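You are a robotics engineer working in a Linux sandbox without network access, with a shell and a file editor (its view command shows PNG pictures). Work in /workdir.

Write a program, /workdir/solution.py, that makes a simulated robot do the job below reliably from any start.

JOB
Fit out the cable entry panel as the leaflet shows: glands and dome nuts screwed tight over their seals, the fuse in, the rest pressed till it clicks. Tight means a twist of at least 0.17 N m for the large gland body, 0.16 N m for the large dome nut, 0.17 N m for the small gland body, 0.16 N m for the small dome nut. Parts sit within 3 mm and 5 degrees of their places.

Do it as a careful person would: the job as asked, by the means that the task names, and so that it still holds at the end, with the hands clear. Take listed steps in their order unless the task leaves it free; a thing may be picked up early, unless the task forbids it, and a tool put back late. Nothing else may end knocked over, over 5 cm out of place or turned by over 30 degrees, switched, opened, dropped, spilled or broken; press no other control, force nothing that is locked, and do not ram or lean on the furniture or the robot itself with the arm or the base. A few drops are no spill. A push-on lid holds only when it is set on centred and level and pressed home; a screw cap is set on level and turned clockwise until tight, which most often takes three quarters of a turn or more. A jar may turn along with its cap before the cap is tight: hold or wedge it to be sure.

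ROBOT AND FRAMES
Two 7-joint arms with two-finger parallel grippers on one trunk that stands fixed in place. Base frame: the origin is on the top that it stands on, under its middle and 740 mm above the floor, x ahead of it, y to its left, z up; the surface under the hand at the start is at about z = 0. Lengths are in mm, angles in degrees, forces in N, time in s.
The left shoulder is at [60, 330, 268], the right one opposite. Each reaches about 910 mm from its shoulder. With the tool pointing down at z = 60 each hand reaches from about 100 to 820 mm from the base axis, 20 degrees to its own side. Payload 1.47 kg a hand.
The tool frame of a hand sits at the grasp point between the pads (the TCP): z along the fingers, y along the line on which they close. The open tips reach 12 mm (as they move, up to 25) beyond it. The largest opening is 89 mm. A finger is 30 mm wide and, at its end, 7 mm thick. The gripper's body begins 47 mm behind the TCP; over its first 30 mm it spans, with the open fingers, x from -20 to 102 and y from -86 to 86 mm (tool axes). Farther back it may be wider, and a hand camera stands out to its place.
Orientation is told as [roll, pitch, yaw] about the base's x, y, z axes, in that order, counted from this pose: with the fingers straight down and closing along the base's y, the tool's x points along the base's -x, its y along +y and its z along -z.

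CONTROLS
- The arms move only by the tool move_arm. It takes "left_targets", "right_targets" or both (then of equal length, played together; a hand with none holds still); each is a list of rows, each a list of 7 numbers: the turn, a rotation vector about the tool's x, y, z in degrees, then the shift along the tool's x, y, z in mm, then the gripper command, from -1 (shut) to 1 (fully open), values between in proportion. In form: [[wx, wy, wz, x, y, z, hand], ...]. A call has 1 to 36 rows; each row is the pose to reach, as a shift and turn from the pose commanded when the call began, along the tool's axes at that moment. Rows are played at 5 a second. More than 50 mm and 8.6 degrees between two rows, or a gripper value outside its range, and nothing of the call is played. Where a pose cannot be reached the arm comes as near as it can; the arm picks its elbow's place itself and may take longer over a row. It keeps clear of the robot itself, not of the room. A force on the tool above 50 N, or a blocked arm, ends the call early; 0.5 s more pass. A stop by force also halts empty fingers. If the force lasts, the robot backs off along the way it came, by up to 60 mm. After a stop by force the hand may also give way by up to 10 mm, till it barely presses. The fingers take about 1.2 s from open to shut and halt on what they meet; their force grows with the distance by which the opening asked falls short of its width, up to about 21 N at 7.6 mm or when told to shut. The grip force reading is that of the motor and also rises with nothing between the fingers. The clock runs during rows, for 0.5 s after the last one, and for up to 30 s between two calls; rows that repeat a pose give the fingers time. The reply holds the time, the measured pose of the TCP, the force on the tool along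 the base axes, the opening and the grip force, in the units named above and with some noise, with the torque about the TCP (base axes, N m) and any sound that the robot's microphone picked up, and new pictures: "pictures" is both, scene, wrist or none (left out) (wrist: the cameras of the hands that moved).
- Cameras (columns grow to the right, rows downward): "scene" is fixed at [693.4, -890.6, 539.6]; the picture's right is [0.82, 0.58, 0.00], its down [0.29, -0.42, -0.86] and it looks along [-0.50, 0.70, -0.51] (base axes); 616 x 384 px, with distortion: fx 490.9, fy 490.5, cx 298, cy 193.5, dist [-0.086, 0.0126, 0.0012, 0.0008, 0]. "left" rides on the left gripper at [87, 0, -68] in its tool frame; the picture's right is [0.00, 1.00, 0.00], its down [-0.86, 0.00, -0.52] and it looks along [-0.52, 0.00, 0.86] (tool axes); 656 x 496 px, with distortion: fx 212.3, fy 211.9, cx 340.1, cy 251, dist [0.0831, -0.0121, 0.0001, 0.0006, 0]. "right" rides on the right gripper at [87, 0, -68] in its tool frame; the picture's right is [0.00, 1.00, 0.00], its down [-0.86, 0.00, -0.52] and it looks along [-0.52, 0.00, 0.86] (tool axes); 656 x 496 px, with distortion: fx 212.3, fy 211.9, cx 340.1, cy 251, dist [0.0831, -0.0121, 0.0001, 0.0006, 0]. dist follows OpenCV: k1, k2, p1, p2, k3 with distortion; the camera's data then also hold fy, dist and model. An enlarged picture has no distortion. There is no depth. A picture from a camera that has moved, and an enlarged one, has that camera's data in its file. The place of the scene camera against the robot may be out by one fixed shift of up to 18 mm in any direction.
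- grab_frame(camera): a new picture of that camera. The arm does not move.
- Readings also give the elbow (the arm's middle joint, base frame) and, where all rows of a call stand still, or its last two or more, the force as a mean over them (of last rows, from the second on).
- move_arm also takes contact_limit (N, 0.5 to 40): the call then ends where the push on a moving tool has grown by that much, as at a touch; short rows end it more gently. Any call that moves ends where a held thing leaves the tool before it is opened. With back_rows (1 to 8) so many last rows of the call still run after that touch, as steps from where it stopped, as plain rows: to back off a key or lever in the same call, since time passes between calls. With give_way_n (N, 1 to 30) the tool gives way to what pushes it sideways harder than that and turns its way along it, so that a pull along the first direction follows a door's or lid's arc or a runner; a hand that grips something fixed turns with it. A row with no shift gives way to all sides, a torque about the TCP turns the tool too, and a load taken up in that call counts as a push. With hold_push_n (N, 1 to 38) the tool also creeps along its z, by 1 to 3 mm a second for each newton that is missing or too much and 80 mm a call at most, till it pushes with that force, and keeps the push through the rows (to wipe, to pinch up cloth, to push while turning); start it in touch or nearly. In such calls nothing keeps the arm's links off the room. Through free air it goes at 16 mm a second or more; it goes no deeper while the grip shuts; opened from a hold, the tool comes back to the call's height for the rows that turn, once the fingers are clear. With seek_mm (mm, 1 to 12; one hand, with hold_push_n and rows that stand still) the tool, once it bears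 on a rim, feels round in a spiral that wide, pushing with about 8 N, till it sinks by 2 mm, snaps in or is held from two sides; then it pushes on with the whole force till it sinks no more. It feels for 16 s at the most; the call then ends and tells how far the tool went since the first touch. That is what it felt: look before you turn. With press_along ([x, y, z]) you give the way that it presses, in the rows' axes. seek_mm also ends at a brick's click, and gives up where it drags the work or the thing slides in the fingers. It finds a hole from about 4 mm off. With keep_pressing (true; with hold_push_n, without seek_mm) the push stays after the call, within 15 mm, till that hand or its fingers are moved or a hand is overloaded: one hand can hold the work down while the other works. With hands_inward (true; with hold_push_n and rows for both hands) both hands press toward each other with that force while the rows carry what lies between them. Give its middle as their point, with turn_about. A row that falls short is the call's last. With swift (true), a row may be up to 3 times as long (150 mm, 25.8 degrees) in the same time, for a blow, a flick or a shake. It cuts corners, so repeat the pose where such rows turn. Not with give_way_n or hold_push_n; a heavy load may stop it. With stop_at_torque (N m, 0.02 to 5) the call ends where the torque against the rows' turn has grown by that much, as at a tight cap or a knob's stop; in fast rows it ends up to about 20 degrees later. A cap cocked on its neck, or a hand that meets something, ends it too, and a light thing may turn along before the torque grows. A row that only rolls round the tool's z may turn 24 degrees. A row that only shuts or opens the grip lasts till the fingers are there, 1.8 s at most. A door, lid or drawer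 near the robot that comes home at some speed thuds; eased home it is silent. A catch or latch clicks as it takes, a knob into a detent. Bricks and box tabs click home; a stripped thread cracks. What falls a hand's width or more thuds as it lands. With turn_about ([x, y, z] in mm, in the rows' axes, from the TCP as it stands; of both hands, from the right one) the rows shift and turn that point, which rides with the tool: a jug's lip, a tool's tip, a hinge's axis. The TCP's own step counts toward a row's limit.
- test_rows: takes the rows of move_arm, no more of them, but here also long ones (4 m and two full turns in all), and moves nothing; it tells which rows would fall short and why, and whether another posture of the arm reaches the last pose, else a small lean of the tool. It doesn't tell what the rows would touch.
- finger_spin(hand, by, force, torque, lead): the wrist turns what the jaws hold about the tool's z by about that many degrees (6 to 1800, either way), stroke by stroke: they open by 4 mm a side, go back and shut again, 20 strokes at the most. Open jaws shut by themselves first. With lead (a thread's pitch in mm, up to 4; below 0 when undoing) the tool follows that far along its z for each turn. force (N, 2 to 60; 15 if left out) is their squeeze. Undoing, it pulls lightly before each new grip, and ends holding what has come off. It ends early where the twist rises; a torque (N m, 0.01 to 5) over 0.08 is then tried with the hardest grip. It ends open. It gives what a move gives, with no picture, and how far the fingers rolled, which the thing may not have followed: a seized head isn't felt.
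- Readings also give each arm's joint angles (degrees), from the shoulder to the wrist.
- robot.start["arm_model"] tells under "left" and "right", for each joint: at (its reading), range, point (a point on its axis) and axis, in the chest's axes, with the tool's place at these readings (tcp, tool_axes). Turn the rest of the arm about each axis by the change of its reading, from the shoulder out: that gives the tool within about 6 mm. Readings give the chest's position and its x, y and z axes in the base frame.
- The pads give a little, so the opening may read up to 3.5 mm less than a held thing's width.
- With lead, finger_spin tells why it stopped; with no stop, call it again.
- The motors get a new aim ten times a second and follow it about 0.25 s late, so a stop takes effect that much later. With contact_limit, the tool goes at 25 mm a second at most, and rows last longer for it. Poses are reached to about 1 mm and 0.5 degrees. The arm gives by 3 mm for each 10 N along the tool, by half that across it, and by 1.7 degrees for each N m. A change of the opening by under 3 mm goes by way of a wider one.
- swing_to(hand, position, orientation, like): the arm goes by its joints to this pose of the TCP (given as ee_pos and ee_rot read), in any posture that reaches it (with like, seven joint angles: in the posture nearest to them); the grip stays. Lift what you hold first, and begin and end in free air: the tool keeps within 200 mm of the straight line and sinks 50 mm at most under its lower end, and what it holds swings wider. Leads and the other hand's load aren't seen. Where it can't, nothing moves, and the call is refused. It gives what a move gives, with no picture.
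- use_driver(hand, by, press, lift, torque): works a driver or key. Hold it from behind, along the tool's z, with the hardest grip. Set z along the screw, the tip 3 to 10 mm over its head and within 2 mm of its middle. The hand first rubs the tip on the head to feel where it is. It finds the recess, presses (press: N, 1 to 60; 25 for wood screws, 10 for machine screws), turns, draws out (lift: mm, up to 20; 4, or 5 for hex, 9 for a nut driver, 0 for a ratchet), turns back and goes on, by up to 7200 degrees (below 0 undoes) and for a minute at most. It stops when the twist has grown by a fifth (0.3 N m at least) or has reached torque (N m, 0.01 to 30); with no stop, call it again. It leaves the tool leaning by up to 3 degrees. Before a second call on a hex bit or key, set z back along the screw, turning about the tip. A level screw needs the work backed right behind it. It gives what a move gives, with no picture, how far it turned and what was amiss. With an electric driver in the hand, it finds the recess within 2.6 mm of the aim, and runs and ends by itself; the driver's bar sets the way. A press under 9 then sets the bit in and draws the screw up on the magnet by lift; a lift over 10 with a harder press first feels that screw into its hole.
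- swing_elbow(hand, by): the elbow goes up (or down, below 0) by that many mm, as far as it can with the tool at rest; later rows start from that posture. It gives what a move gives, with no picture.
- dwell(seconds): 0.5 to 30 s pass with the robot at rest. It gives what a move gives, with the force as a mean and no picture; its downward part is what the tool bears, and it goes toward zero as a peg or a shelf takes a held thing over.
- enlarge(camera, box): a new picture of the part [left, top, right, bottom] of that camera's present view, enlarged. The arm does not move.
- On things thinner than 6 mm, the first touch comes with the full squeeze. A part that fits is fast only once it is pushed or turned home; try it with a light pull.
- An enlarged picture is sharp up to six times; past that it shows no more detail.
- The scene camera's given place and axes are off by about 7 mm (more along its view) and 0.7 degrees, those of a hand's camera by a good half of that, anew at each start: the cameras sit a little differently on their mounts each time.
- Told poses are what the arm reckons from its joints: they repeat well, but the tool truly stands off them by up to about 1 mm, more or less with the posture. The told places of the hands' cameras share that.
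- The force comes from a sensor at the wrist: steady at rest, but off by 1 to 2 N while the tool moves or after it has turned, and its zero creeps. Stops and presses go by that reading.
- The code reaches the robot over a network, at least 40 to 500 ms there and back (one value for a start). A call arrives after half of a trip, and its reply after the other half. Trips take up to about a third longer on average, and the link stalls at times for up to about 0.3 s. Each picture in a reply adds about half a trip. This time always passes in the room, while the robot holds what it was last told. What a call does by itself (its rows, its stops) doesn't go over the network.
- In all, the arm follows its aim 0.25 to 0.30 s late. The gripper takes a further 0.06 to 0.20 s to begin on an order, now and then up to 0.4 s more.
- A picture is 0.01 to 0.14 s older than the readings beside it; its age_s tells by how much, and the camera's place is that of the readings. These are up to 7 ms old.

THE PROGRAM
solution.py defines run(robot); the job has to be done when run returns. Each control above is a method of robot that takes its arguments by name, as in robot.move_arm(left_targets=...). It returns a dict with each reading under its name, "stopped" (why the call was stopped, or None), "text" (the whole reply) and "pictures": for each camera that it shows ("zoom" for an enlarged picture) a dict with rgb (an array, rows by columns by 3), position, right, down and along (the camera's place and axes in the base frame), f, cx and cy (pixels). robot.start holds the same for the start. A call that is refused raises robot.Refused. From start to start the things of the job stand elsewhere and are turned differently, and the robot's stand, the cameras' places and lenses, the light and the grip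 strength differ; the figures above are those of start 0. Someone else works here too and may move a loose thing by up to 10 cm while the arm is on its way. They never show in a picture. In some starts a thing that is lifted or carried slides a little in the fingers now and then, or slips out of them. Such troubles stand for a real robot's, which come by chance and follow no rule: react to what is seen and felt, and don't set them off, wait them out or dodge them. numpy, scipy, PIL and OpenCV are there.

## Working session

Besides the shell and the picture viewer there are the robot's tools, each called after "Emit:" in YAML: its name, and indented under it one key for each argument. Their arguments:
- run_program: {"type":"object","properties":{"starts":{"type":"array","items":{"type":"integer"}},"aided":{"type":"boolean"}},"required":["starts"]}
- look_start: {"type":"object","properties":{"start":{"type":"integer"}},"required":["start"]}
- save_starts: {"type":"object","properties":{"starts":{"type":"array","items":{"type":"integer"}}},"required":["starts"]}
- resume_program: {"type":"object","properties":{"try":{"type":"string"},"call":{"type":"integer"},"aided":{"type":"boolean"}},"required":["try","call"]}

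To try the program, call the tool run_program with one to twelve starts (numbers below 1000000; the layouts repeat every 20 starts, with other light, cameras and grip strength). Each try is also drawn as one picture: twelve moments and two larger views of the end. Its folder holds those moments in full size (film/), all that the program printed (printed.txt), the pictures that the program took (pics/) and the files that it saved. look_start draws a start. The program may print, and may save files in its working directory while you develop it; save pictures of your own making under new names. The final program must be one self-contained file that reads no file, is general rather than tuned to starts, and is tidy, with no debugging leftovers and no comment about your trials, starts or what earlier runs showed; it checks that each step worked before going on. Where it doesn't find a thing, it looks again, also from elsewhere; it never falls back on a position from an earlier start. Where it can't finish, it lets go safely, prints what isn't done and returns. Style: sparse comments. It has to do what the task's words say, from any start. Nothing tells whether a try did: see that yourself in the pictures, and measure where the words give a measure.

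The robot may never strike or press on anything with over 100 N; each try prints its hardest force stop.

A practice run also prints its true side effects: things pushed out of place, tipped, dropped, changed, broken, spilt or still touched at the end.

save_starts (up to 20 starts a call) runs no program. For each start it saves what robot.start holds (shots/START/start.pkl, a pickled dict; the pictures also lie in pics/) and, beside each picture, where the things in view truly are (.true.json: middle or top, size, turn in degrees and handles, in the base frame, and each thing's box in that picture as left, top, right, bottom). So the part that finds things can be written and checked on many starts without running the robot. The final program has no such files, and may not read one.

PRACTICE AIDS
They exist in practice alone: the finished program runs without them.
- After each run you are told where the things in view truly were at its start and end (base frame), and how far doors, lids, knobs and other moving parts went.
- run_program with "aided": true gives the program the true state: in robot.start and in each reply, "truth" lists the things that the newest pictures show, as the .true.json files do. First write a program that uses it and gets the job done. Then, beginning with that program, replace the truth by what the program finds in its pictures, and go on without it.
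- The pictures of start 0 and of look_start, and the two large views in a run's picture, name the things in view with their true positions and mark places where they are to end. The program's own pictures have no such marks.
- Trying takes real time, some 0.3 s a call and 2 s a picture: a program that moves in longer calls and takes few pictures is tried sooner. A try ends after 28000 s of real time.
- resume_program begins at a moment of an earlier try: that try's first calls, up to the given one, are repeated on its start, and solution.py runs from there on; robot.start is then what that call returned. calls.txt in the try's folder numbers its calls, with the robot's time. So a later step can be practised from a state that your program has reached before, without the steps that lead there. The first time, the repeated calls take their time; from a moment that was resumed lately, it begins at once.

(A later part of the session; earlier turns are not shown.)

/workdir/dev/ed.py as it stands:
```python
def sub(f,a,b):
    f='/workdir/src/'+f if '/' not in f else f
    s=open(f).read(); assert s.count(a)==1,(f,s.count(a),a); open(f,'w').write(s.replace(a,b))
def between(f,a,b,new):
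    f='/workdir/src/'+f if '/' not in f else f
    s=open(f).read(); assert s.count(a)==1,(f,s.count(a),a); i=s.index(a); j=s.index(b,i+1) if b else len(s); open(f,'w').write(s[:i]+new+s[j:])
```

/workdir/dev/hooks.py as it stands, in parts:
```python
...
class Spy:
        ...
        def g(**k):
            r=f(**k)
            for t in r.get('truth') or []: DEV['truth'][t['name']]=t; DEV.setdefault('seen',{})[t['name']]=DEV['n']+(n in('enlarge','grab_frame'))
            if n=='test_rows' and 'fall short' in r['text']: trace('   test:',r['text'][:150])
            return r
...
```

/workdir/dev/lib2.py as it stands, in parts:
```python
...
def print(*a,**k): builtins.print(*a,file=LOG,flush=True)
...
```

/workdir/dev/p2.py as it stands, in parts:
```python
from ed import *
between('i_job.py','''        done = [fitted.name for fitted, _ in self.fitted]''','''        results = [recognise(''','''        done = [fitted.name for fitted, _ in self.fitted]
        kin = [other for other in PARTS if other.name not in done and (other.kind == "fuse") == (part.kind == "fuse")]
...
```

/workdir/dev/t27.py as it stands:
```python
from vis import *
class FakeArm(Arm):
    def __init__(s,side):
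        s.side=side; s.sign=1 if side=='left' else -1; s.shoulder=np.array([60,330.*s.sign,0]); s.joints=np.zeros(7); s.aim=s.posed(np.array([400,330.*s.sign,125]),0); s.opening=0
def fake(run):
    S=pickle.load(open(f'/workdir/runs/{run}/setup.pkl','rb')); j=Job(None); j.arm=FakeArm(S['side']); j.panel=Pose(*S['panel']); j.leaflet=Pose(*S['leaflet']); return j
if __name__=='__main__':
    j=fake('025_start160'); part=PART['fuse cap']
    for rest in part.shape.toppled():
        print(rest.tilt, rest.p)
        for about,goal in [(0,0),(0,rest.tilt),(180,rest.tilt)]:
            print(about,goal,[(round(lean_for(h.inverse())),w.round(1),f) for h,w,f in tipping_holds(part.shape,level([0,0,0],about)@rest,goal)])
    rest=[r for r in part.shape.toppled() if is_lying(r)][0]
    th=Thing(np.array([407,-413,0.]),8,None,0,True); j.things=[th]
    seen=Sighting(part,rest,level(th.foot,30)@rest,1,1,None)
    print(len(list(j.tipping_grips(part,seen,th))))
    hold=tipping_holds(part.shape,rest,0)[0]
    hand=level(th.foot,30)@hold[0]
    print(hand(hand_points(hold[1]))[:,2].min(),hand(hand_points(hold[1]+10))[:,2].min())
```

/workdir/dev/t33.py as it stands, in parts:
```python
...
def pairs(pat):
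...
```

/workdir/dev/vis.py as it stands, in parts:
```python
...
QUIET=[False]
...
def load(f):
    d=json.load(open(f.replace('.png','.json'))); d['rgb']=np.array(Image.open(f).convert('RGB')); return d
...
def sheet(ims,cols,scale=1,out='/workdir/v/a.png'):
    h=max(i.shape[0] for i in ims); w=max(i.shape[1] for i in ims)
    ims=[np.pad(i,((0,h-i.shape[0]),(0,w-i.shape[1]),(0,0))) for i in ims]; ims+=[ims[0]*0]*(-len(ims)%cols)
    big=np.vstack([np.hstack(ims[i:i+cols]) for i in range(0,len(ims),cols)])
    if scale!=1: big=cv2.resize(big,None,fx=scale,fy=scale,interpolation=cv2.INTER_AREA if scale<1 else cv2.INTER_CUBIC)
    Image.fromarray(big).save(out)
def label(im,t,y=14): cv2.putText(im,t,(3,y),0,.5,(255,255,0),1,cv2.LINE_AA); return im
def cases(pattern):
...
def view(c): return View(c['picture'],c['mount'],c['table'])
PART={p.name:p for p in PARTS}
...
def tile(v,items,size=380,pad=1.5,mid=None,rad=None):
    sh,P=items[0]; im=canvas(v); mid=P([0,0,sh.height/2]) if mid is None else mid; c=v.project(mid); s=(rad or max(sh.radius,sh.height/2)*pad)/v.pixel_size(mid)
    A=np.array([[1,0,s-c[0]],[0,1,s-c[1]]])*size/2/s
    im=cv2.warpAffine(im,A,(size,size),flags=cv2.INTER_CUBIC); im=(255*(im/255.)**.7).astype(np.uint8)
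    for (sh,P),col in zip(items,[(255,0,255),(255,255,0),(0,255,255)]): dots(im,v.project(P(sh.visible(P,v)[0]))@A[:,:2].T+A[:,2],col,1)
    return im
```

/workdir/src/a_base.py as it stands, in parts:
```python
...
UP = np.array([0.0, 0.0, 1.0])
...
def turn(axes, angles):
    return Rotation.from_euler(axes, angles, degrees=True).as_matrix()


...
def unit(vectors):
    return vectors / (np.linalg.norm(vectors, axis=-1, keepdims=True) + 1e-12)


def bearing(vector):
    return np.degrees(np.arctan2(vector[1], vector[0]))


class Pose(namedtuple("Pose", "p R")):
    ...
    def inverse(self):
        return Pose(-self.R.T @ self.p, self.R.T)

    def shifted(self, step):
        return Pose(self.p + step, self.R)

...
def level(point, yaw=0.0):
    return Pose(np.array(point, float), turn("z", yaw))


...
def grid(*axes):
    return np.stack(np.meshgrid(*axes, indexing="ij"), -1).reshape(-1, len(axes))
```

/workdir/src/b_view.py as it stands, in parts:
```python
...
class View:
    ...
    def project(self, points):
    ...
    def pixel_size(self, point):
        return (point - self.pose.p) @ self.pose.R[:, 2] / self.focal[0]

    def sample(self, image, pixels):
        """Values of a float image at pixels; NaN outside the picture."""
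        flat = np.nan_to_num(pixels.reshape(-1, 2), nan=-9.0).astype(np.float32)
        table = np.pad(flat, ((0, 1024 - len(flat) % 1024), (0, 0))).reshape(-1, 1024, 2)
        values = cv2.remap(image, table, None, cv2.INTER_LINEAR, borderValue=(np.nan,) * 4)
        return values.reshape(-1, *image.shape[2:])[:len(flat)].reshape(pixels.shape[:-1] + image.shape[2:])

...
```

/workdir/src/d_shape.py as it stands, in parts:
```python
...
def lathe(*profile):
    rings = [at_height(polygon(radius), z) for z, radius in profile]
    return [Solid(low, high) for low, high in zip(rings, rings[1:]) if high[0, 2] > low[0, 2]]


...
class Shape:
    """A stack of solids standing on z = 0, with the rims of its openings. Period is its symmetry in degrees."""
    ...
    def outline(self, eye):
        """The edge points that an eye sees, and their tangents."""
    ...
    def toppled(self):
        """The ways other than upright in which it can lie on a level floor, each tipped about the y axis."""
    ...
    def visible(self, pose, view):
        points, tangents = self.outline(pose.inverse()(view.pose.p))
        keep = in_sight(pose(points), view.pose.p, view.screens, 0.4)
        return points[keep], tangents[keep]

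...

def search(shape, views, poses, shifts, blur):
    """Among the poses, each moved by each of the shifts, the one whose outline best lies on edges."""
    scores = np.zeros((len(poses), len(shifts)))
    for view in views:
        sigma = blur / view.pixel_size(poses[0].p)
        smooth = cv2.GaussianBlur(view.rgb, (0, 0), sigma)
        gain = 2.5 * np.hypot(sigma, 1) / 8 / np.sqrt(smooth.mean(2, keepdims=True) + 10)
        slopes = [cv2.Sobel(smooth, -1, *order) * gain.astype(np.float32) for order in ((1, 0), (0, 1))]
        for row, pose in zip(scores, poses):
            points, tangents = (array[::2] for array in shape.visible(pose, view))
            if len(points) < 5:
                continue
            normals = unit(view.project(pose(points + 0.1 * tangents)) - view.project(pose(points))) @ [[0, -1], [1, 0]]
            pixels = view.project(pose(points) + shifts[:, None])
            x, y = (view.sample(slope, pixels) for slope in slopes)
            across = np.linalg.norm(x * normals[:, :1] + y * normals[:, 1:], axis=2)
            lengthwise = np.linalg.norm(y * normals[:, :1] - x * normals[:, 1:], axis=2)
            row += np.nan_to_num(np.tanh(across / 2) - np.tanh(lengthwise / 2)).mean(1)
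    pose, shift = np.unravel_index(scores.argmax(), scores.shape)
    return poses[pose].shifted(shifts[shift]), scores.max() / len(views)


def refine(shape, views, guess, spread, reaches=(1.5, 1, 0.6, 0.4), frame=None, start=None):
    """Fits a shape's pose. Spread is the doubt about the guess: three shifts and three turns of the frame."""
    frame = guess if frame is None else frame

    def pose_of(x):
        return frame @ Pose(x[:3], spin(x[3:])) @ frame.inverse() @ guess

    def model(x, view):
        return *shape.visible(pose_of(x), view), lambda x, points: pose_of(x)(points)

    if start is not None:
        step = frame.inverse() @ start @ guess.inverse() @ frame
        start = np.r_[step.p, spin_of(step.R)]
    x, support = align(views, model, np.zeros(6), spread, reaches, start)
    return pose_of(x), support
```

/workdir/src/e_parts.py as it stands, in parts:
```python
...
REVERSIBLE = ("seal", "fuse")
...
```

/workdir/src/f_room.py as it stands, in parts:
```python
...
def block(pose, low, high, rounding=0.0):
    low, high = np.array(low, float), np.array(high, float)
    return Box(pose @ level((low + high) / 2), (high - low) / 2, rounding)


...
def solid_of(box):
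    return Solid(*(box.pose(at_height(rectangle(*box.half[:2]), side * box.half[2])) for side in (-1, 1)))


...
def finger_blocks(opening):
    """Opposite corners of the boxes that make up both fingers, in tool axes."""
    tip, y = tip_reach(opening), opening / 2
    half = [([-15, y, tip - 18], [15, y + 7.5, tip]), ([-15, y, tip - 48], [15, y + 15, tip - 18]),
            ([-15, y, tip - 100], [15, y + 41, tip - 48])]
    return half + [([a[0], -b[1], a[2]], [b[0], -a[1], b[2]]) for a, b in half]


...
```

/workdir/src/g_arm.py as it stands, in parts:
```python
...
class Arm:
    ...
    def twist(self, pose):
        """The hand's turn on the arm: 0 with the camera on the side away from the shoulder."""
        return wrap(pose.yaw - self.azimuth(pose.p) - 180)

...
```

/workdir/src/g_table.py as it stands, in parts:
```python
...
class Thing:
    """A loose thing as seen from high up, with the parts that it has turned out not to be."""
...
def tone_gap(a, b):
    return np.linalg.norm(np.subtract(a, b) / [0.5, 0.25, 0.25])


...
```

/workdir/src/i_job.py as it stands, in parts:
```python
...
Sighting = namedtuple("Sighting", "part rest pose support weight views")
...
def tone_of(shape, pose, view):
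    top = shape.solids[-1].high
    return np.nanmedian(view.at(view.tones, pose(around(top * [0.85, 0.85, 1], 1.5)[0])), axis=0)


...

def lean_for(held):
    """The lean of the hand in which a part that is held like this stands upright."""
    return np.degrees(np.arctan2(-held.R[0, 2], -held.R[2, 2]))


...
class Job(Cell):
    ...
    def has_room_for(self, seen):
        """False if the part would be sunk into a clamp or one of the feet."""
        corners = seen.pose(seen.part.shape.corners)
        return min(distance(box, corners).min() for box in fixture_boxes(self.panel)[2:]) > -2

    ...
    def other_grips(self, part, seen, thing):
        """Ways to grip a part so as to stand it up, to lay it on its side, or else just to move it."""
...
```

```bash
cd /workdir/dev; cat > t42.py <<'E'
from t27 import *
QUIET[0]=True
want={'028_start196':['small dome nut','fuse cap'],'028_start197':['fuse'],'028_start198':['green indicator'],'028_start199':['mains inlet'],'028_start205':['small gland body','mains inlet'],'028_start208':['red gland seal'],'027_start190':['small gland body'],'027_start182':['fuse cap']}
ims=[]
for run,names in want.items():
    C=cases(run)
    for name in names:
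        L=[c for c in C if c['name']==name and c['truth'] and c['tag'] in('high','aslant','placed')]
        last=L[-1]['truth'] if name!='mains inlet' or '205' not in run else [c for c in L if c['truth']['tilt']==75][0]['truth']
        m=np.array(last['centre'],float); got=[]
        for c in L:
            if np.linalg.norm(np.array(c['truth']['centre'])-m)<4:
                v=view(c); u=v.project(m)
                if np.isfinite(u).all() and (u>40).all() and (u<v.size-40).all(): got.append((v.pixel_size(m),c,v))
        got.sort(key=lambda g:g[0])
        print(run,name,len(got),{k:last[k] for k in last if k not in('name','box')})
        for _,c,v in got[:2]: ims.append(label(tile(v,[(Shape(lathe((0,.3),(.5,.3))),level(m))],250,mid=m,rad=42),f"{run[-3:]} {name[:11]} {c['tag']}"))
sheet(ims,6)
E
python3 t42.py | cut -c1-260
```

```text
028_start196 small dome nut 5 {'centre': [311.0, 215.0, 73.0], 'size': [35.0, 30.0, 21.0], 'yaw': -54.0, 'tilt': 23, 'foot_top_z': [55.0, 90.0]}
028_start196 fuse cap 4 {'centre': [258.0, 126.0, 63.0], 'size': [16.0, 16.0, 14.0], 'yaw': -178.0, 'tilt': 0, 'foot_top_z': [56.0, 70.0]}
028_start197 fuse 7 {'centre': [216.0, 95.0, 48.0], 'size': [6.0, 6.0, 32.0], 'yaw': 168.0, 'tilt': 89, 'foot_top_z': [44.0, 52.0]}
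028_start198 green indicator 4 {'centre': [440.0, -192.0, 11.0], 'size': [22.0, 22.0, 36.0], 'yaw': -67.0, 'tilt': 81, 'foot_top_z': [-4.0, 26.0]}
028_start199 mains inlet 7 {'centre': [343.0, -210.0, 56.0], 'size': [36.0, 28.0, 27.0], 'yaw': -36.0, 'tilt': 61, 'foot_top_z': [37.0, 75.0]}
028_start205 small gland body 12 {'centre': [347.0, 299.0, 61.0], 'size': [35.0, 30.0, 31.0], 'yaw': -104.0, 'tilt': 0, 'foot_top_z': [45.0, 76.0]}
028_start205 mains inlet 2 {'centre': [251.0, 151.0, 62.0], 'size': [36.0, 28.0, 27.0], 'yaw': -138.0, 'tilt': 75, 'foot_top_z': [41.0, 83.0]}
028_start208 red gland seal 7 {'centre': [212.0, -119.0, 61.0], 'size': [25.0, 25.0, 22.0], 'yaw': -64.0, 'tilt': 43, 'foot_top_z': [42.0, 79.0]}
027_start190 small gland body 2 {'centre': [307.0, 141.0, 57.0], 'size': [35.0, 30.0, 31.0], 'yaw': -123.0, 'tilt': 19, 'foot_top_z': [35.0, 79.0]}
027_start182 fuse cap 2 {'centre': [338.0, -211.0, 63.0], 'size': [16.0, 16.0, 14.0], 'yaw': -20.0, 'tilt': 0, 'foot_top_z': [56.0, 70.0]}
```

View /workdir/v/a.png

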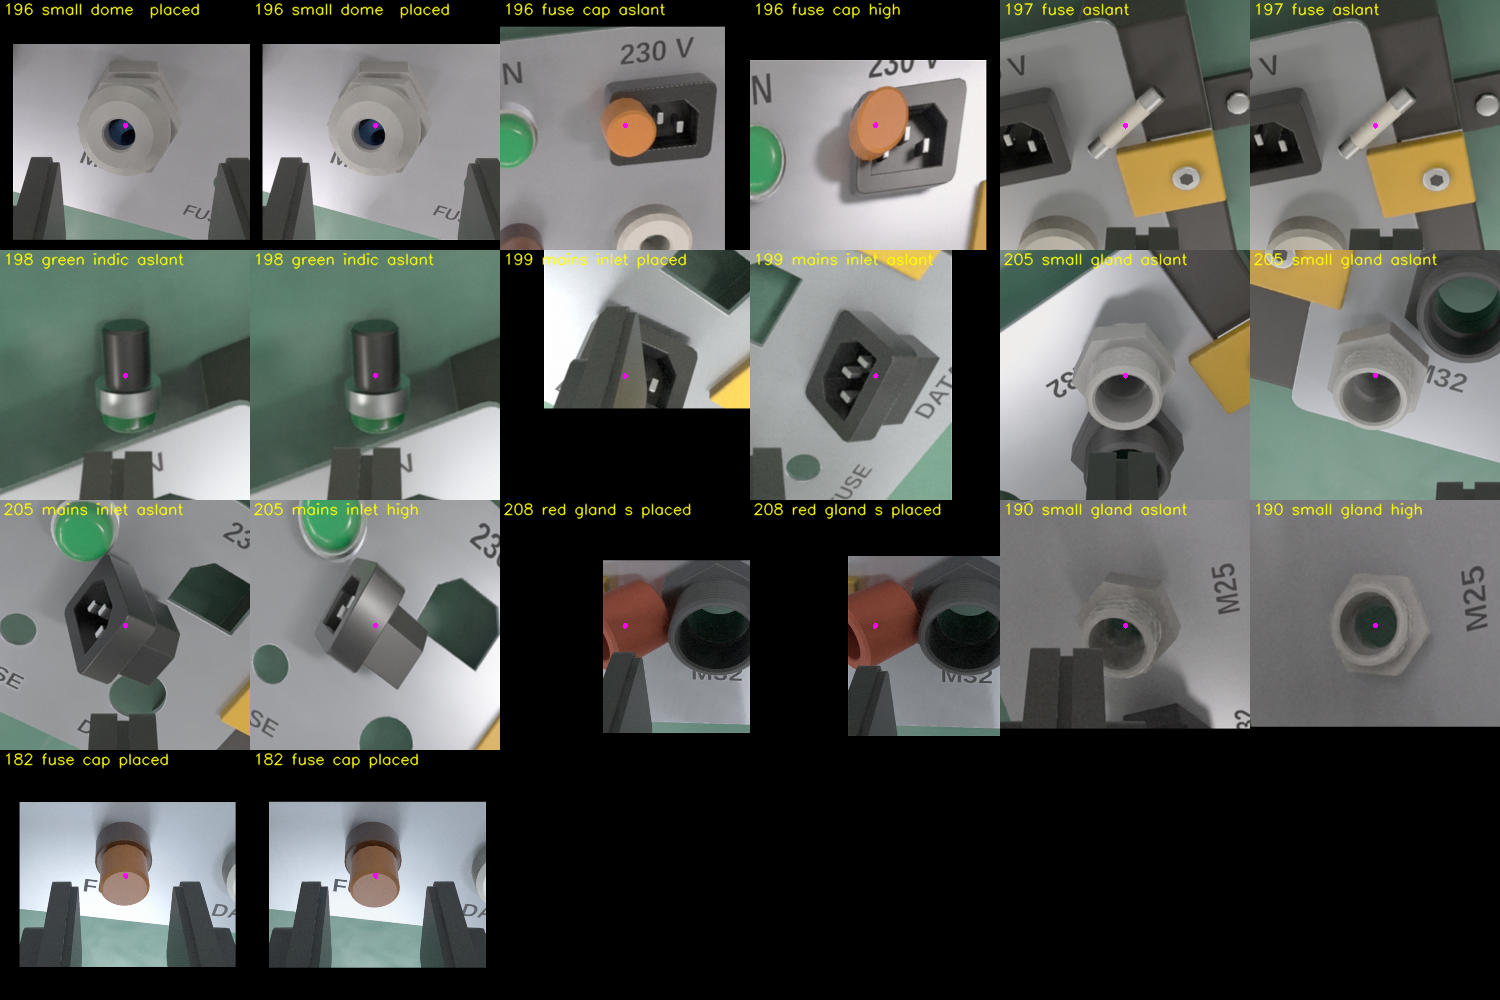

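```bash
cd /workdir; show(){ n=$(grep -n "$2" runs/028_start$1/log.txt | sed -n ${4:-1}p | cut -d: -f1); tail -n +$n runs/028_start$1/log.txt | grep -v "   move\|way to\|test:\|rack\|=====" | head -$3 | sed -E 's/TRUTH //' | cut -c1-170; }; show 205 "NOW small gland" 16; echo; show 197 "NOW fuse \[216" 12; echo; grep -B12 -m1 "did not close" runs/028_start201/log.txt | grep -v "way to" | cut -c1-170 | tail -9;  grep -B3 -m1 "did not close" runs/028_start205/log.txt | cut -c1-170;  grep -B3 -m1 "did not close" runs/028_start197/log.txt | cut -c1-170; grep -B3 -m1 "did not close" runs/028_start198/log.txt | cut -c1-170
```

```text
217 NOW small gland body [346.0,299.0,61.0] 0 [-106.0,-28.0,16.0] seen
224  examine [595.26,291.58,0.0] small dome nut 0 0.86 10.37 e[-0.59,-0.62,0.6] foot0.0 yaw-128.0 eyaw-0.3 tilt0
230  examine [109.98,-6.46,0.0] white grommet 0 0.96 11.6 e[-0.03,0.03,-0.08] foot0.0 yaw-118.0 eyaw-0.0 tilt0
234  examine [181.98,-97.25,4.0] white grommet 0 0.07 -1.87 e[73.76,-92.77,3.5] foot0.0 yaw-118.0 eyaw-0.0 tilt0
244  examine [345.31,303.95,45.0] small gland body 0 0.72 6.46 e[0.33,0.03,-0.04] foot45.0 yaw-104.0 eyaw-0.4 tilt0
253  grip [<[346.33,299.03,80.12] y-94.4 t0.0>,255.59,30.0,43.55,None] 91.76 [-37.5,-35.4,46.9,160.7,33.5,50.3,66.3]
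253  low 0.84 [-0.03,0.04,0.7] e[0.3,0.07,0.66] foot45.0 yaw-104.0 eyaw-0.6 tilt0
264 SETBACK small gland body the fingers did not close on it
286 stock 12 [[[161.0,185.0,0.0],0.0],[[348.0,306.0,45.0],0.5],[[326.0,275.0,45.0],0.9],[[382.0,287.0,45.0],1.0]]
286 NOW small gland body [347.0,299.0,61.0] 0 [-107.0,-28.0,16.0] seen
292  examine [595.44,291.68,0.0] small dome nut 0 0.86 10.39 e[-0.43,-0.7,0.67] foot0.0 yaw-128.0 eyaw-0.2 tilt0
298  examine [110.02,-6.05,0.0] white grommet 0 0.96 11.61 e[-0.2,-0.18,-0.1] foot0.0 yaw-118.0 eyaw-0.0 tilt0
308  examine [325.71,274.76,45.0] small gland body 103 0.22 0.35 e[-6.69,-22.15,-0.4] foot45.0 yaw-104.0 eyaw-21.7 tilt0
317  examine [191.98,-93.25,4.0] small dome nut 0 0.11 -1.43 e[-406.09,-382.02,3.51] foot0.0 yaw-128.0 eyaw26.3 tilt0
328  examine [160.59,185.45,0.0] mains inlet 0 0.63 5.17 e[0.04,0.36,-0.68] foot0.0 yaw-129.0 eyaw-0.2 tilt0
341  examine [381.7,286.52,45.0] small gland body 90 0.25 0.67 e[30.8,-9.85,0.01] foot45.0 yaw-104.0 eyaw15.1 tilt0

792 NOW fuse [216.0,95.0,48.0] 89 [130.0,23.0,3.0] seen
798  examine [235.92,-2.98,4.0] fuse 0 0.08 -0.77 e[23.64,-96.94,-27.99] foot44.0 yaw168.0 eyaw0.0 tilt89
800  examine [199.6,-74.26,4.0] fuse 0 0.21 0.07 e[-13.57,-165.96,-28.0] foot44.0 yaw168.0 eyaw0.0 tilt89
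804  examine [215.23,88.57,45.0] fuse 90 0.73 7.33 e[0.24,-1.04,0.85] foot44.0 yaw168.0 eyaw0.0 tilt89
810  examine [217.76,-39.62,4.0] fuse 0 -0.21 -2.57 e[2.5,-133.73,-27.96] foot44.0 yaw168.0 eyaw0.0 tilt89
815  examine [268.2,176.4,45.0] fuse 90 0.05 -1.51 e[65.02,71.87,0.24] foot44.0 yaw168.0 eyaw0.0 tilt89
820  examine [308.96,169.75,45.0] fuse 90 0.42 3.11 e[107.76,60.13,-2.13] foot44.0 yaw168.0 eyaw-0.0 tilt89
828  grip [<[327.67,159.04,73.18] y-134.9 t10.0>,-134.95,6.2,16.2,-74.99] 77.62 [-14.2,-21.6,42.1,153.2,31.1,51.0,49.1]
828  low 0.43 [0.07,-0.22,-0.11] e[107.83,59.91,-2.23] foot44.0 yaw168.0 eyaw-0.0 tilt89
837 SETBACK fuse the fingers did not close on it
854 stock 4 [[[213.0,87.0,45.0],0.6],[[271.0,184.0,45.0],0.9],[[389.0,322.0,45.0],0.9],[[409.0,288.0,45.0],0.9],[[156.0,138.0,45.0],1.0],[[179.0,172.0,45.0],1.1]]
854 NOW fuse [216.0,95.0,48.0] 89 [130.0,23.0,3.0] seen

713  grip [<[51.07,78.03,43.71] y123.2 t0.0>,143.16,36.0,53.04,None] 35.18 [53.7,-32.8,48.0,169.8,38.5,40.2,8.7]
713  low 0.7 [-0.03,0.45,0.17] TRUTH e[0.05,-0.52,-0.35] foot0.0 yaw-128.0 eyaw-0.5 tilt0
714    move 2  p[51.3,78.6,56.8] e[0.25,0.12,0.59] yaw123.2 F[0.0,-0.5,-0.1] M0.00 o53.6 q7 8.6  
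716    move 6 {contact_limit:6} p[51.0,78.1,44.0] e[-0.09,-0.4,0.19] yaw123.2 F[0.3,-0.1,-0.1] M0.00 o53.6 q7 8.7  
718    move 1  p[51.1,78.2,44.1] e[0.01,-0.3,0.29] yaw123.2 F[0.1,0.1,0.2] M0.01 o40.7 q7 8.7  
719    move 1  p[51.1,78.2,44.1] e[0.01,-0.3,0.29] yaw123.2 F[0.3,0.2,0.1] M0.00 o40.7 q7 8.7  
720    move 1  p[51.1,78.2,44.0] e[0.01,-0.3,0.19] yaw123.2 F[0.1,0.3,-0.1] M0.00 o52.9 q7 8.7  
721    move 2  p[51.3,78.4,64.5] e[0.21,-0.1,0.19] yaw123.2 F[0.4,-0.2,-0.3] M0.00 o52.9 q7 8.7  
721 SETBACK mains inlet the fingers did not close on it
260    move 1  p[346.2,299.2,80.2] e[-0.06,0.16,0.14] yaw265.7 F[0.1,-0.2,0.1] M-0.01 o32.8 q7 66.7  
262    move 1  p[346.2,299.2,80.2] e[-0.06,0.16,0.14] yaw265.7 F[0.0,-0.2,0.0] M-0.01 o44.0 q7 66.7  
264    move 3  p[346.3,299.3,112.2] e[0.04,0.26,0.18] yaw265.7 F[-0.1,0.0,-0.2] M-0.02 o44.0 q7 65.9  
264 SETBACK small gland body the fingers did not close on it
834    move 1  p[328.1,158.7,73.3] e[0.34,-0.14,0.13] yaw225.1 F[0.2,-0.1,0.0] M0.00 o0.0 q7 50.0  
836    move 1  p[328.1,158.7,73.3] e[0.34,-0.14,0.13] yaw225.1 F[0.2,0.0,0.0] M0.00 o16.1 q7 50.0  
837    move 3  p[328.0,159.0,111.9] e[0.24,0.16,0.03] yaw225.1 F[0.1,-0.3,0.1] M-0.01 o16.1 q7 49.3  
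837 SETBACK fuse the fingers did not close on it
368    move 1  p[299.8,-25.9,27.2] e[-0.15,-0.16,0.02] yaw233.1 F[-0.2,0.4,0.0] M-0.01 o42.4 q7 -1.3  
370    move 1  p[299.8,-25.9,27.1] e[-0.15,-0.16,-0.08] yaw233.1 F[0.0,0.4,-0.2] M0.00 o53.6 q7 -1.3  
371    move 3  p[300.1,-26.3,63.9] e[0.15,-0.56,-0.28] yaw233.1 F[0.1,0.2,-0.1] M-0.02 o53.6 q7 -1.4  
371 SETBACK large dome nut the fingers did not close on it
```

```bash
cd /workdir/dev; python3 - <<'E'
from ed import *
between('d_shape.py','def search(','def refine(','''def slopes_of(view, point, blur):
    """The picture's slopes along its rows and columns, after a blur of so many mm at the point."""
    sigma = blur / view.pixel_size(point)
    smooth = cv2.GaussianBlur(view.rgb, (0, 0), sigma)
    gain = 2.5 * np.hypot(sigma, 1) / 8 / np.sqrt(smooth.mean(2, keepdims=True) + 10)
    return [cv2.Sobel(smooth, -1, *order) * gain.astype(np.float32) for order in ((1, 0), (0, 1))]


def edginess(x, y, cos, sin):
    """How much these slopes look like an edge with that normal."""
    across, lengthwise = (np.linalg.norm(slope, axis=-1) for slope in (x * cos + y * sin, y * cos - x * sin))
    return np.nan_to_num(np.tanh(across / 2) - np.tanh(lengthwise / 2))


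def search(shape, views, poses, shifts, blur):
    """Among the poses, each moved by each of the shifts, the one whose outline best lies on edges."""
    scores = np.zeros((len(poses), len(shifts)))
    for view in views:
        slopes = slopes_of(view, poses[0].p, blur)
        for row, pose in zip(scores, poses):
            points, tangents = (array[::2] for array in shape.visible(pose, view))
            if len(points) < 5:
                continue
            normals = unit(view.project(pose(points + 0.1 * tangents)) - view.project(pose(points))) @ [[0, -1], [1, 0]]
            pixels = view.project(pose(points) + shifts[:, None])
            row += edginess(*(view.sample(slope, pixels) for slope in slopes), normals[:, :1], normals[:, 1:]).mean(1)
    pose, shift = np.unravel_index(scores.argmax(), scores.shape)
    return poses[pose].shifted(shifts[shift]), scores.max() / len(views)


def hunt(shape, views, turns, places, blur=1.2):
    """A rough search for the shape in many turns with its middle at many places. Gives poses, best first."""
    centre, scores = places.mean(0), np.zeros((len(turns), len(places)), np.float32)
    poses = [Pose(centre - R @ shape.middle, R) for R in turns]
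    for view in views:
        slopes = slopes_of(view, centre, blur)
        maps = np.pad([edginess(*slopes, np.cos(k * np.pi / 12), np.sin(k * np.pi / 12)) for k in range(12)], 1)[1:-1]
        spots = np.nan_to_num(view.project(places)).astype(np.float32).T[..., None] + 1.5
        scales = (view.pixel_size(centre) / view.pixel_size(places)).astype(np.float32)[:, None]
        for row, pose in zip(scores, poses):
            points, tangents = shape.outline(pose.inverse()(view.pose.p))
            points, tangents = (array[::len(points) // 50 + 1] for array in (points, tangents))
            pixels = np.nan_to_num(view.project(pose(points)))
            normals = np.nan_to_num(view.project(pose(points + 0.1 * tangents)) - pixels) @ [[0, -1], [1, 0]]
            x, y = spots + scales * (pixels - view.project(centre)).astype(np.float32).T[:, None]
            x, y = (np.clip(axis.astype(np.int32), 0, size + 1) for axis, size in zip((x, y), view.size))
            row += maps[np.round(bearing(normals.T) / 15).astype(int) % 12, y, x].mean(1)
    return [poses[k].shifted(places[scores[k].argmax()] - centre) for k in np.argsort(-scores.max(1))]


''')
sub('i_job.py','''def lean_for(held):''','''def recognise_propped(part, views, foot):
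    """Sightings of the part at any tilt and height, as when it has come to rest on or against something."""
    shape, steps = part.shape, np.arange(-25, 25.1, 2.5)
    turns = [turn("zyz", [roll - heading, tilt, heading]) for tilt in range(0, 91 if part.kind in REVERSIBLE else 181, 15)
             for heading in np.linspace(0, 360, 1 + int(22 * np.sin(np.radians(tilt))), endpoint=False)
             for roll in range(0, min(shape.period, 180) or 1, 20)]
    sightings = []
    for guess in hunt(shape, views, turns, foot + grid(steps, steps, np.arange(2.5, 36, 2.5)))[:12]:
        pose, support = refine(shape, views, guess, [3, 3, 3, 10, 10, 10 if shape.period else 0], (2.5, 1.5, 1, 0.6, 0.4),
                               Pose(guess(shape.middle), guess.R))
        tipped = Pose(np.zeros(3), turn("z", -bearing(pose.R[:, 2])) @ pose.R)
        rest = tipped.shifted(-tipped(shape.middle) * [1, 1, 0] - tipped(shape.corners)[:, 2].min() * UP)
        edges = np.mean([len(shape.visible(pose, view)[0]) for view in views])
        sightings.append(Sighting(part, rest, pose, support, (support - 0.2) * np.sqrt(edges), views))
    return sightings


def lean_for(held):''')
E
cat > t43.py <<'E'
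from t27 import *
QUIET[0]=True
want={'028_start196':['small dome nut','fuse cap'],'028_start197':['fuse'],'028_start199':['mains inlet'],'028_start205':['small gland body'],'028_start208':['red gland seal'],'027_start190':['small gland body']}
ims=[]
for run,names in want.items():
    C=cases(run); j=fake(run)
    for name in names:
        L=[c for c in C if c['name']==name and c['truth'] and c['tag'] in('high','aslant','placed')]
        last=L[-1]['truth']; m=np.array(last['centre'],float); got=[]
        for c in L:
            if np.linalg.norm(np.array(c['truth']['centre'])-m)<4:
                v=view(c); u=v.project(m); r=12/v.pixel_size(m)
                if np.isfinite(u).all() and (u>r).all() and (u<v.size-r).all() and all(np.linalg.norm(v.pose.p-g.pose.p)>40 for g in got):
                    v.screens=[solid_of(x) for x in [block(c['hand'],*q) for q in finger_blocks(c['opening'])]]; got.append(v)
        part=PART[name]; t=time.time(); foot=np.r_[m[:2]+[9,-11],45]
        S=sorted(recognise_propped(part,got[:4],foot),key=lambda s:-s.weight)
        print(run,name,len(got),last['tilt'],f'{time.time()-t:.0f}s',[f"s{s.support:.2f} w{s.weight:.1f} t{s.pose.tilt:.0f} e{np.linalg.norm(s.pose([0,0,part.shape.height/2])-m):.0f}" for s in S[:12:3]])
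        ims+=[label(tile(v,[(part.shape,S[0].pose)],220,mid=m,rad=38),f"{run[-3:]} {name[:11]}") for v in got[:2]]
sheet(ims,7)
E
python3 t43.py
```

```text
028_start196 small dome nut 4 23 17s ['s0.57 w6.0 t24 e1', 's0.52 w5.3 t23 e1', 's0.46 w4.3 t25 e1', 's0.24 w0.6 t157 e5']
028_start196 fuse cap 3 0 4s ['s0.71 w5.5 t1 e1', 's0.70 w5.4 t1 e1', 's0.50 w3.3 t1 e2', 's0.37 w1.7 t25 e4']
028_start197 fuse 3 89 2s ['s0.70 w7.3 t90 e1', 's0.38 w2.7 t64 e2', 's0.30 w1.4 t93 e16', 's0.25 w0.8 t95 e20']
028_start199 mains inlet 4 61 44s ['s0.42 w3.4 t117 e17', 's0.27 w1.0 t150 e12', 's0.25 w0.8 t45 e3', 's0.24 w0.7 t164 e5']
028_start205 small gland body 5 0 17s ['s0.55 w4.9 t0 e1', 's0.37 w2.4 t11 e3', 's0.32 w1.8 t166 e7', 's0.31 w1.5 t17 e7']
028_start208 red gland seal 5 43 4s ['s0.61 w5.2 t44 e1', 's0.60 w5.0 t44 e1', 's0.38 w2.2 t34 e2', 's0.29 w1.1 t16 e6']
027_start190 small gland body 2 19 8s ['s0.70 w7.1 t19 e1', 's0.51 w4.1 t28 e2', 's0.40 w2.8 t27 e4', 's0.37 w2.3 t153 e2']
```

View /workdir/v/a.png

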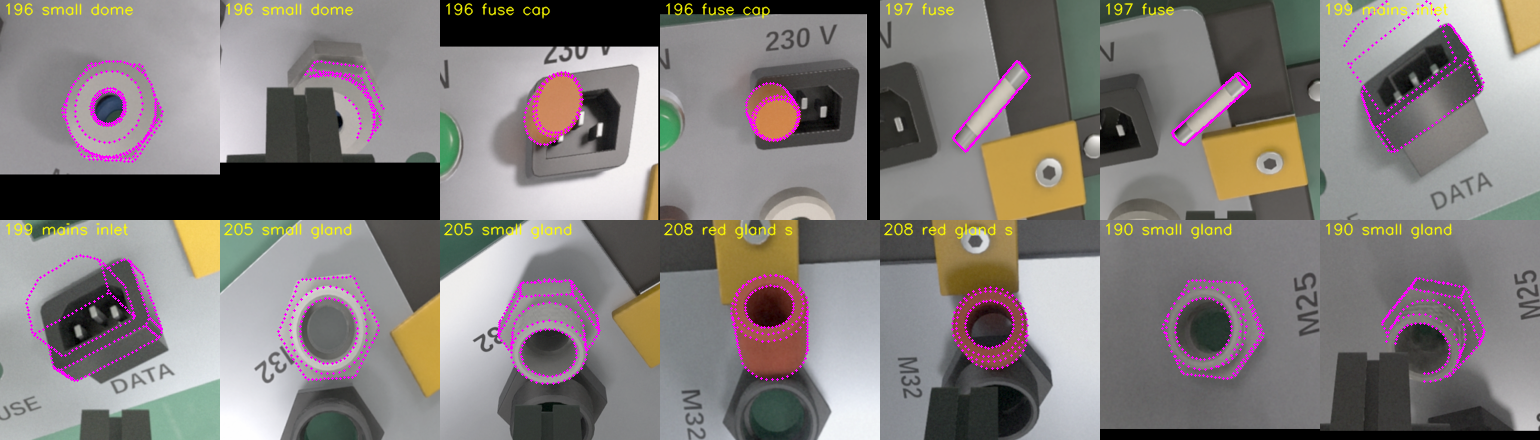

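```bash
cd /workdir/dev; cat > t44.py <<'E'
from t27 import *
QUIET[0]=True
def getviews(run,name,tilt):
    C=cases(run); L=[c for c in C if c['name']==name and c['truth'] and c['tag'] in('high','aslant','placed') and c['truth']['tilt']==tilt]
    m=np.array(L[-1]['truth']['centre'],float); got=[]
    for c in L:
        if np.linalg.norm(np.array(c['truth']['centre'])-m)<4:
            v=view(c); u=v.project(m); r=12/v.pixel_size(m)
            if np.isfinite(u).all() and (u>r).all() and (u<v.size-r).all() and all(np.linalg.norm(v.pose.p-g.pose.p)>40 for g in got):
                v.screens=[solid_of(x) for x in [block(c['hand'],*q) for q in finger_blocks(c['opening'])]]; got.append(v)
    return m,got[:4]
part=PART['mains inlet']; shape=part.shape
m,views=getviews('028_start199','mains inlet',61); foot=np.r_[m[:2]+[9,-11],45]; steps=np.arange(-25,25.1,2.5)
turns = [turn("zyz", [roll - heading, tilt, heading]) for tilt in range(0,181, 15) for heading in np.linspace(0, 360, 1 + int(22 * np.sin(np.radians(tilt))), endpoint=False) for roll in range(0, 360, 20)]
blur=float(sys.argv[1])
t=time.time(); G=hunt(shape,views,turns,foot+grid(steps,steps,np.arange(2.5,36,2.5)),blur); print(time.time()-t); t=time.time()
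out=[]
for k,g in enumerate(G[:50]):
    pose,s=refine(shape,views,g,[3,3,3,10,10,10],(2.5,1.5,1,.6,.4),Pose(g(shape.middle),g.R))
    out.append((round(s,2),k,round(g.tilt),round(pose.tilt),round(np.linalg.norm(pose([0,0,13.5])-m))))
print(blur,time.time()-t,[tuple(map(float,o)) for o in sorted(out,reverse=True)[:8]])
E
python3 t44.py 1.2 & python3 t44.py 1.8; wait
```

```text
86.29607439041138
1.2 1.7656450271606445 [(0.68, 1.0, 60.0, 61.0, 0.0), (0.47, 36.0, 75.0, 66.0, 1.0), (0.42, 18.0, 120.0, 117.0, 17.0), (0.39, 38.0, 105.0, 117.0, 17.0), (0.39, 13.0, 180.0, 177.0, 5.0), (0.36, 0.0, 15.0, 22.0, 10.0), (0.35, 31.0, 30.0, 26.0, 9.0), (0.34, 37.0, 75.0, 76.0, 5.0)]
88.42330002784729
1.8 1.7228333950042725 [(0.68, 18.0, 60.0, 62.0, 0.0), (0.47, 17.0, 75.0, 66.0, 1.0), (0.42, 36.0, 45.0, 53.0, 2.0), (0.4, 41.0, 60.0, 61.0, 3.0), (0.39, 26.0, 105.0, 117.0, 17.0), (0.39, 24.0, 120.0, 118.0, 9.0), (0.37, 48.0, 75.0, 72.0, 3.0), (0.36, 16.0, 45.0, 47.0, 3.0)]
```

```bash
cd /workdir/dev; python3 - <<'E'
from ed import *
sub('i_job.py','np.arange(-25, 25.1, 2.5)','np.arange(-24, 25, 3)')
sub('i_job.py','range(0, min(shape.period, 180) or 1, 20)]','range(0, shape.period or 1, 20)]')
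sub('i_job.py','np.arange(2.5, 36, 2.5)))[:12]:','np.arange(3, 34, 3)))[:40]:')
sub('d_shape.py','places, blur=1.2):','places, blur=1.4):')
E
cat > t45.py <<'E'
from t33 import *
half=int(sys.argv[1]); out=open(f'/tmp/t45_{half}.txt','w'); n=0
for pat in ('027_*','028_*'):
  for a,b,j,views in pairs(pat):
    n+=1
    part=PART[a['name']]; t=b['truth']; m=np.array(t['centre']); foot=np.array(a['extra'],float); near=np.linalg.norm((m-foot)[:2])
    if n%2!=half or (near>30 and (n%6>1 or part.shape.period==360)): continue
    res=[]
    for f in (recognise_fallen,recognise_propped):
        S=[s for s in f(part,views,foot) if j.has_room_for(s)]
        if not S: res+=[0,0,99,99]; continue
        s=max(S,key=lambda s:s.weight); P=s.pose
        e=np.linalg.norm(P([0,0,part.shape.height/2])-m); dt=abs(P.tilt-t['tilt']); dt=min(dt,abs(180-P.tilt-t['tilt'])) if part.kind in REVERSIBLE else dt
        res+=[round(s.support,2),round(s.weight,1),round(e,1),round(dt)]
    print(a['run'][-3:],round(a['t']),part.name.replace(' ','_'),round(foot[2]),t['tilt'],round(near),*res,file=out,flush=True)
E
export OMP_NUM_THREADS=1 OPENBLAS_NUM_THREADS=1; (python3 t45.py 0 > /tmp/t45_0.err 2>&1 &) ; python3 t45.py 1; sleep 100; cat /tmp/t45_0.err; wc -l /tmp/t45_?.txt
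```

```text
Still running in the background as job /tmp/bash_jobs.1000/0a3c535659dc (pid 8582).
```

```bash
cd /workdir/dev; pgrep -f t45.py; cat /tmp/t45_0.err; cat > t46.py <<'E'
import glob,numpy as np
R=[l.split() for f in glob.glob('/tmp/t45_?.txt') for l in open(f)]
pos=[r for r in R if float(r[5])<=30]; neg=[r for r in R if float(r[5])>30]
def ok(v): return float(v[2])<3.5 and float(v[3])<12
print(len(pos),'old ok',sum(ok(r[6:10]) for r in pos),'new ok',sum(ok(r[10:14]) for r in pos))
print('new wrong:'); [print('  ',*r) for r in pos if not ok(r[10:14])]
print('new true weights',sorted(float(r[11]) for r in pos if ok(r[10:14]))[:12],'supports',sorted(float(r[10]) for r in pos if ok(r[10:14]))[:12])
print(len(neg),'neg:'); [print('  ',*r) for r in sorted(neg,key=lambda r:-float(r[11]))[:14]]
E
python3 t46.py
```

```text
233 old ok 221 new ok 205
new wrong:
   180 443 large_dome_nut 0 90 2 0.62 7.6 0.6 0 0.4 3.5 9.4 0
   181 1065 fuse 0 180 1 0.82 4.6 0.5 0 0.56 4.2 13.2 1
   183 875 fuse 0 180 1 0.79 4.2 0.9 0 0.6 4.8 12.2 4
   184 992 fuse 0 90 2 0.51 4.3 1.7 0 0.61 6.1 3.1 31
   185 466 red_gland_seal 0 90 4 0.64 3.7 1.1 0 0.57 3.4 7.3 1
   185 531 red_gland_seal 0 166 2 0.58 4.2 4.1 14 0.58 4.6 4.2 14
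   185 958 mains_inlet 0 0 2 0.56 4.4 1.8 0 0.63 5.0 3.8 8
   186 793 blue_gland_seal 0 90 1 0.53 4.0 2.2 0 0.51 3.9 3.9 2
   189 99 large_gland_body 0 0 4 0.83 9.0 0.6 0 0.46 4.2 5.3 11
   192 1078 small_dome_nut 0 90 0 0.41 2.9 1.1 0 0.45 3.5 15.5 0
   192 1177 small_dome_nut 0 90 1 0.45 3.4 1.1 0 0.3 1.5 4.2 6
   193 83 large_gland_body 0 0 1 0.71 7.3 0.7 0 0.56 5.8 4.8 178
   193 724 mains_inlet 0 75 1 0.52 4.9 1.2 0 0.48 4.0 3.4 14
   196 48 large_gland_body 0 0 3 0.42 3.2 1.6 180 0.55 5.8 4.3 178
   198 501 large_dome_nut 0 90 2 0.51 4.5 0.5 0 0.51 5.2 20.8 1
   199 1225 fuse 0 0 1 0.74 4.0 0.3 0 0.48 3.4 8.8 11
   199 1637 fuse 0 0 1 0.78 4.2 0.4 0 0.48 3.3 8.9 10
   211 79 large_gland_body 0 0 1 0.65 6.4 1.3 0 0.48 4.6 4.8 173
   187 83 large_gland_body 45 0 2 0.7 7.1 1.2 0 0.61 6.5 5.1 178
   189 693 small_dome_nut 0 90 1 0.39 2.7 1.3 0 0.4 2.6 7.4 0
   192 381 large_gland_body 0 0 3 0.72 7.4 1.7 0 0.51 5.0 4.8 177
   192 826 large_dome_nut 0 90 1 0.47 4.1 0.5 0 0.5 5.1 17.6 0
   193 756 mains_inlet 0 75 2 0.48 4.3 0.7 0 0.49 4.4 3.3 16
   193 1081 fuse 0 0 1 0.77 3.6 1.3 0 0.57 4.4 9.1 5
   195 907 fuse 0 0 2 0.78 4.4 0.8 0 0.49 3.4 13.8 1
   198 1029 fuse 0 0 1 0.77 4.0 0.8 0 0.57 4.4 5.5 1
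   199 1430 fuse 0 0 1 0.67 3.5 0.5 0 0.39 2.3 8.4 30
   211 131 large_gland_body 0 0 1 0.77 8.2 1.2 0 0.64 7.0 5.1 180
new true weights [2.6, 2.7, 2.7, 2.8, 3.0, 3.8, 3.9, 3.9, 4.1, 4.1, 4.1, 4.3] supports [0.43, 0.45, 0.49, 0.49, 0.5, 0.5, 0.5, 0.52, 0.53, 0.53, 0.53, 0.53]
37 neg:
   197 1007 fuse 0 89 249 -0.09 -2.2 248.5 89 0.79 8.9 246.4 63
   197 998 fuse 0 89 202 0.19 -0.1 198.6 1 0.69 7.1 201.3 21
   205 423 small_gland_body 45 0 32 0.23 0.5 12.5 69 0.59 5.7 0.9 1
   196 703 small_dome_nut 0 23 330 -0.02 -3.2 321.7 67 0.55 5.6 359.0 58
   196 1199 fuse_cap 0 0 257 0.05 -1.2 266.6 90 0.68 5.4 267.6 95
   205 532 small_gland_body 0 0 332 -0.08 -3.5 327.8 90 0.54 5.1 360.1 99
   190 305 small_gland_body 0 19 277 -0.14 -4.7 295.3 71 0.55 5.0 309.1 81
   196 143 large_gland_body 0 90 429 0.1 -1.7 415.2 0 0.5 4.5 404.3 0
   182 988 fuse_cap 0 0 112 0.19 -0.1 125.9 90 0.63 4.5 111.6 71
   182 895 fuse_cap 0 0 113 0.21 0.1 126.3 90 0.61 4.4 111.8 72
   182 1098 fuse_cap 0 0 112 0.26 0.5 126.8 90 0.57 4.3 112.2 88
   196 697 small_dome_nut 0 23 366 0.03 -2.8 379.3 67 0.49 4.3 393.5 72
   182 993 fuse_cap 45 0 79 0.37 1.5 85.4 90 0.55 3.7 82.8 88
   197 881 fuse 45 89 85 0.42 3.1 87.7 1 0.44 3.5 89.0 0
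```

```bash
cd /workdir/dev; cat > t47.py <<'E'
from t27 import *
QUIET[0]=True
G={}
for c in cases('02[378]_*'):
    if c['tag']!='placed' or not c['truth']: continue
    part=PART[c['name']]; t=c['truth']; g=Pose(*c['extra']); m=np.array(t['centre'],float); v=view(c)
    here=np.linalg.norm(m[:2]-g.p[:2])<3 and t['tilt']%180<8
    pose=level(np.r_[g.p[:2],m[2]-part.shape.height/2 if here else part.seat],g.yaw)
    G.setdefault((part.name,here),[]).append(tone_gap(tone_of(part.shape,pose,v),part.tone))
for k,v in sorted(G.items()): print(k,len(v),np.round(np.nanpercentile(v,[0,50,95,100]),2))
E
python3 t47.py
cat > t48.py <<'E'
from t27 import *
QUIET[0]=True
j=fake('028_start197'); part=PART['fuse']
S=[s for s in (lambda h:[pickle.load(h) for _ in range(4)])(open('/workdir/runs/028_start197/surveys.pkl','rb'))][-1]
j.fitted=[(PART[n],Pose(*q)) for n,q in S['fitted']]
rest=part.shape.toppled()[0]; foot=np.array([216,94.,45]); th=Thing(foot,15,None,0,True); j.things=[th]
for yaw in (168,):
    seen=Sighting(part,rest,level(foot,j.panel.yaw+47)@rest,1,1,None)
    print(j.panel.inverse()(seen.pose([[0,0,0],[0,0,31.5]])))
    for g in list(j.other_grips(part,seen,th))[:5]: print(g.hand.p-foot,g.hand.yaw,g.width,g.opening,g.lean,j.arm.twist(g.hand))
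E
python3 t48.py; grep -A6 "^804 " ../runs/028_start197/log.txt | cut -c1-200
```

```text
('blue gland seal', np.False_) 3 [2.63 2.65 2.68 2.69]
('blue gland seal', True) 29 [0.22 0.69 0.94 0.96]
('fuse', np.False_) 3 [1.7  1.78 1.99 2.01]
('fuse', True) 29 [0.14 0.31 0.77 0.87]
('fuse cap', np.False_) 3 [3.37 3.43 3.47 3.48]
('fuse cap', True) 54 [0.34 0.91 1.54 1.93]
('fuse holder', True) 32 [0.13 0.5  0.89 0.99]
('green indicator', np.False_) 6 [5.12 5.21 5.42 5.47]
('green indicator', True) 29 [0.55 1.15 1.53 1.58]
('large dome nut', True) 161 [0.06 0.24 0.7  0.88]
('large gland body', True) 166 [0.07 0.46 0.8  1.08]
('mains inlet', np.False_) 3 [0.92 1.51 2.28 2.36]
('mains inlet', True) 32 [0.1  0.39 0.79 0.81]
('red gland seal', np.False_) 3 [3.9  4.11 4.29 4.31]
('red gland seal', True) 32 [0.18 0.64 0.94 0.96]
('small dome nut', np.False_) 3 [0.31 0.31 0.5  0.52]
('small dome nut', True) 140 [0.12 0.6  1.08 1.78]
('small gland body', np.False_) 3 [0.29 0.31 0.33 0.33]
('small gland body', True) 156 [0.21 0.6  0.93 1.44]
('white grommet', True) 32 [0.17 0.72 1.07 1.09]
[[130.92880818  23.69800914  31.5       ]
 [130.92880818  23.69800914   0.        ]]
[  0.62534015 -17.60604444  37.36759703] -267.96579544731253 6.2 16.2 -67.0 -29.664986683399377
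[  0.72473729 -20.40450602  37.95497141] -267.96579544731253 6.2 16.2 -65.0 -29.400745194125193
[ 10.82989391 -17.30845192  37.95497141] -237.96579544731256 6.2 16.2 -65.0 -1.3348451761670503
[  9.34458268 -14.93461167  37.36759703] -237.96579544731256 6.2 16.2 -67.0 -1.3472824157660739
[  7.57466559 -12.10591131  44.17928171] -237.96579544731256 6.2 16.2 -75.0 -1.3624087730630663
804    move 4  p[223.8,76.0,170.3] e[0.46,0.05,0.28] yaw122.6 F[0.6,-0.1,-0.2] M-0.01 o0.0 q7 -19.7  
804  examine [215.23,88.57,45.0] fuse 90 0.73 7.33 TRUTH e[0.24,-1.04,0.85] foot44.0 yaw168.0 eyaw0.0 tilt89
804   way to [269.91,31.02,129.0] -71.9 at 170.06
810    move 11  p[269.9,30.9,129.6] e[-0.01,-0.12,0.6] yaw53.2 F[-0.3,0.1,0.2] M0.01 o0.0 q7 -78.0  
810  examine [217.76,-39.62,4.0] fuse 0 -0.21 -2.57 TRUTH e[2.5,-133.73,-27.96] foot44.0 yaw168.0 eyaw0.0 tilt89
810   way to [299.97,257.39,170.0] -94.58 at 170.0
813    move 8  p[299.8,258.2,169.6] e[-0.17,0.81,-0.4] yaw68.9 F[-0.7,0.1,0.3] M-0.01 o0.0 q7 -96.8  
813   way to [262.74,162.43,169.93] -71.79 at 169.93
815    move 4  p[262.5,162.3,170.3] e[-0.24,-0.13,0.37] yaw68.3 F[-0.3,-0.1,0.3] M0.00 o0.0 q7 -82.7  
```

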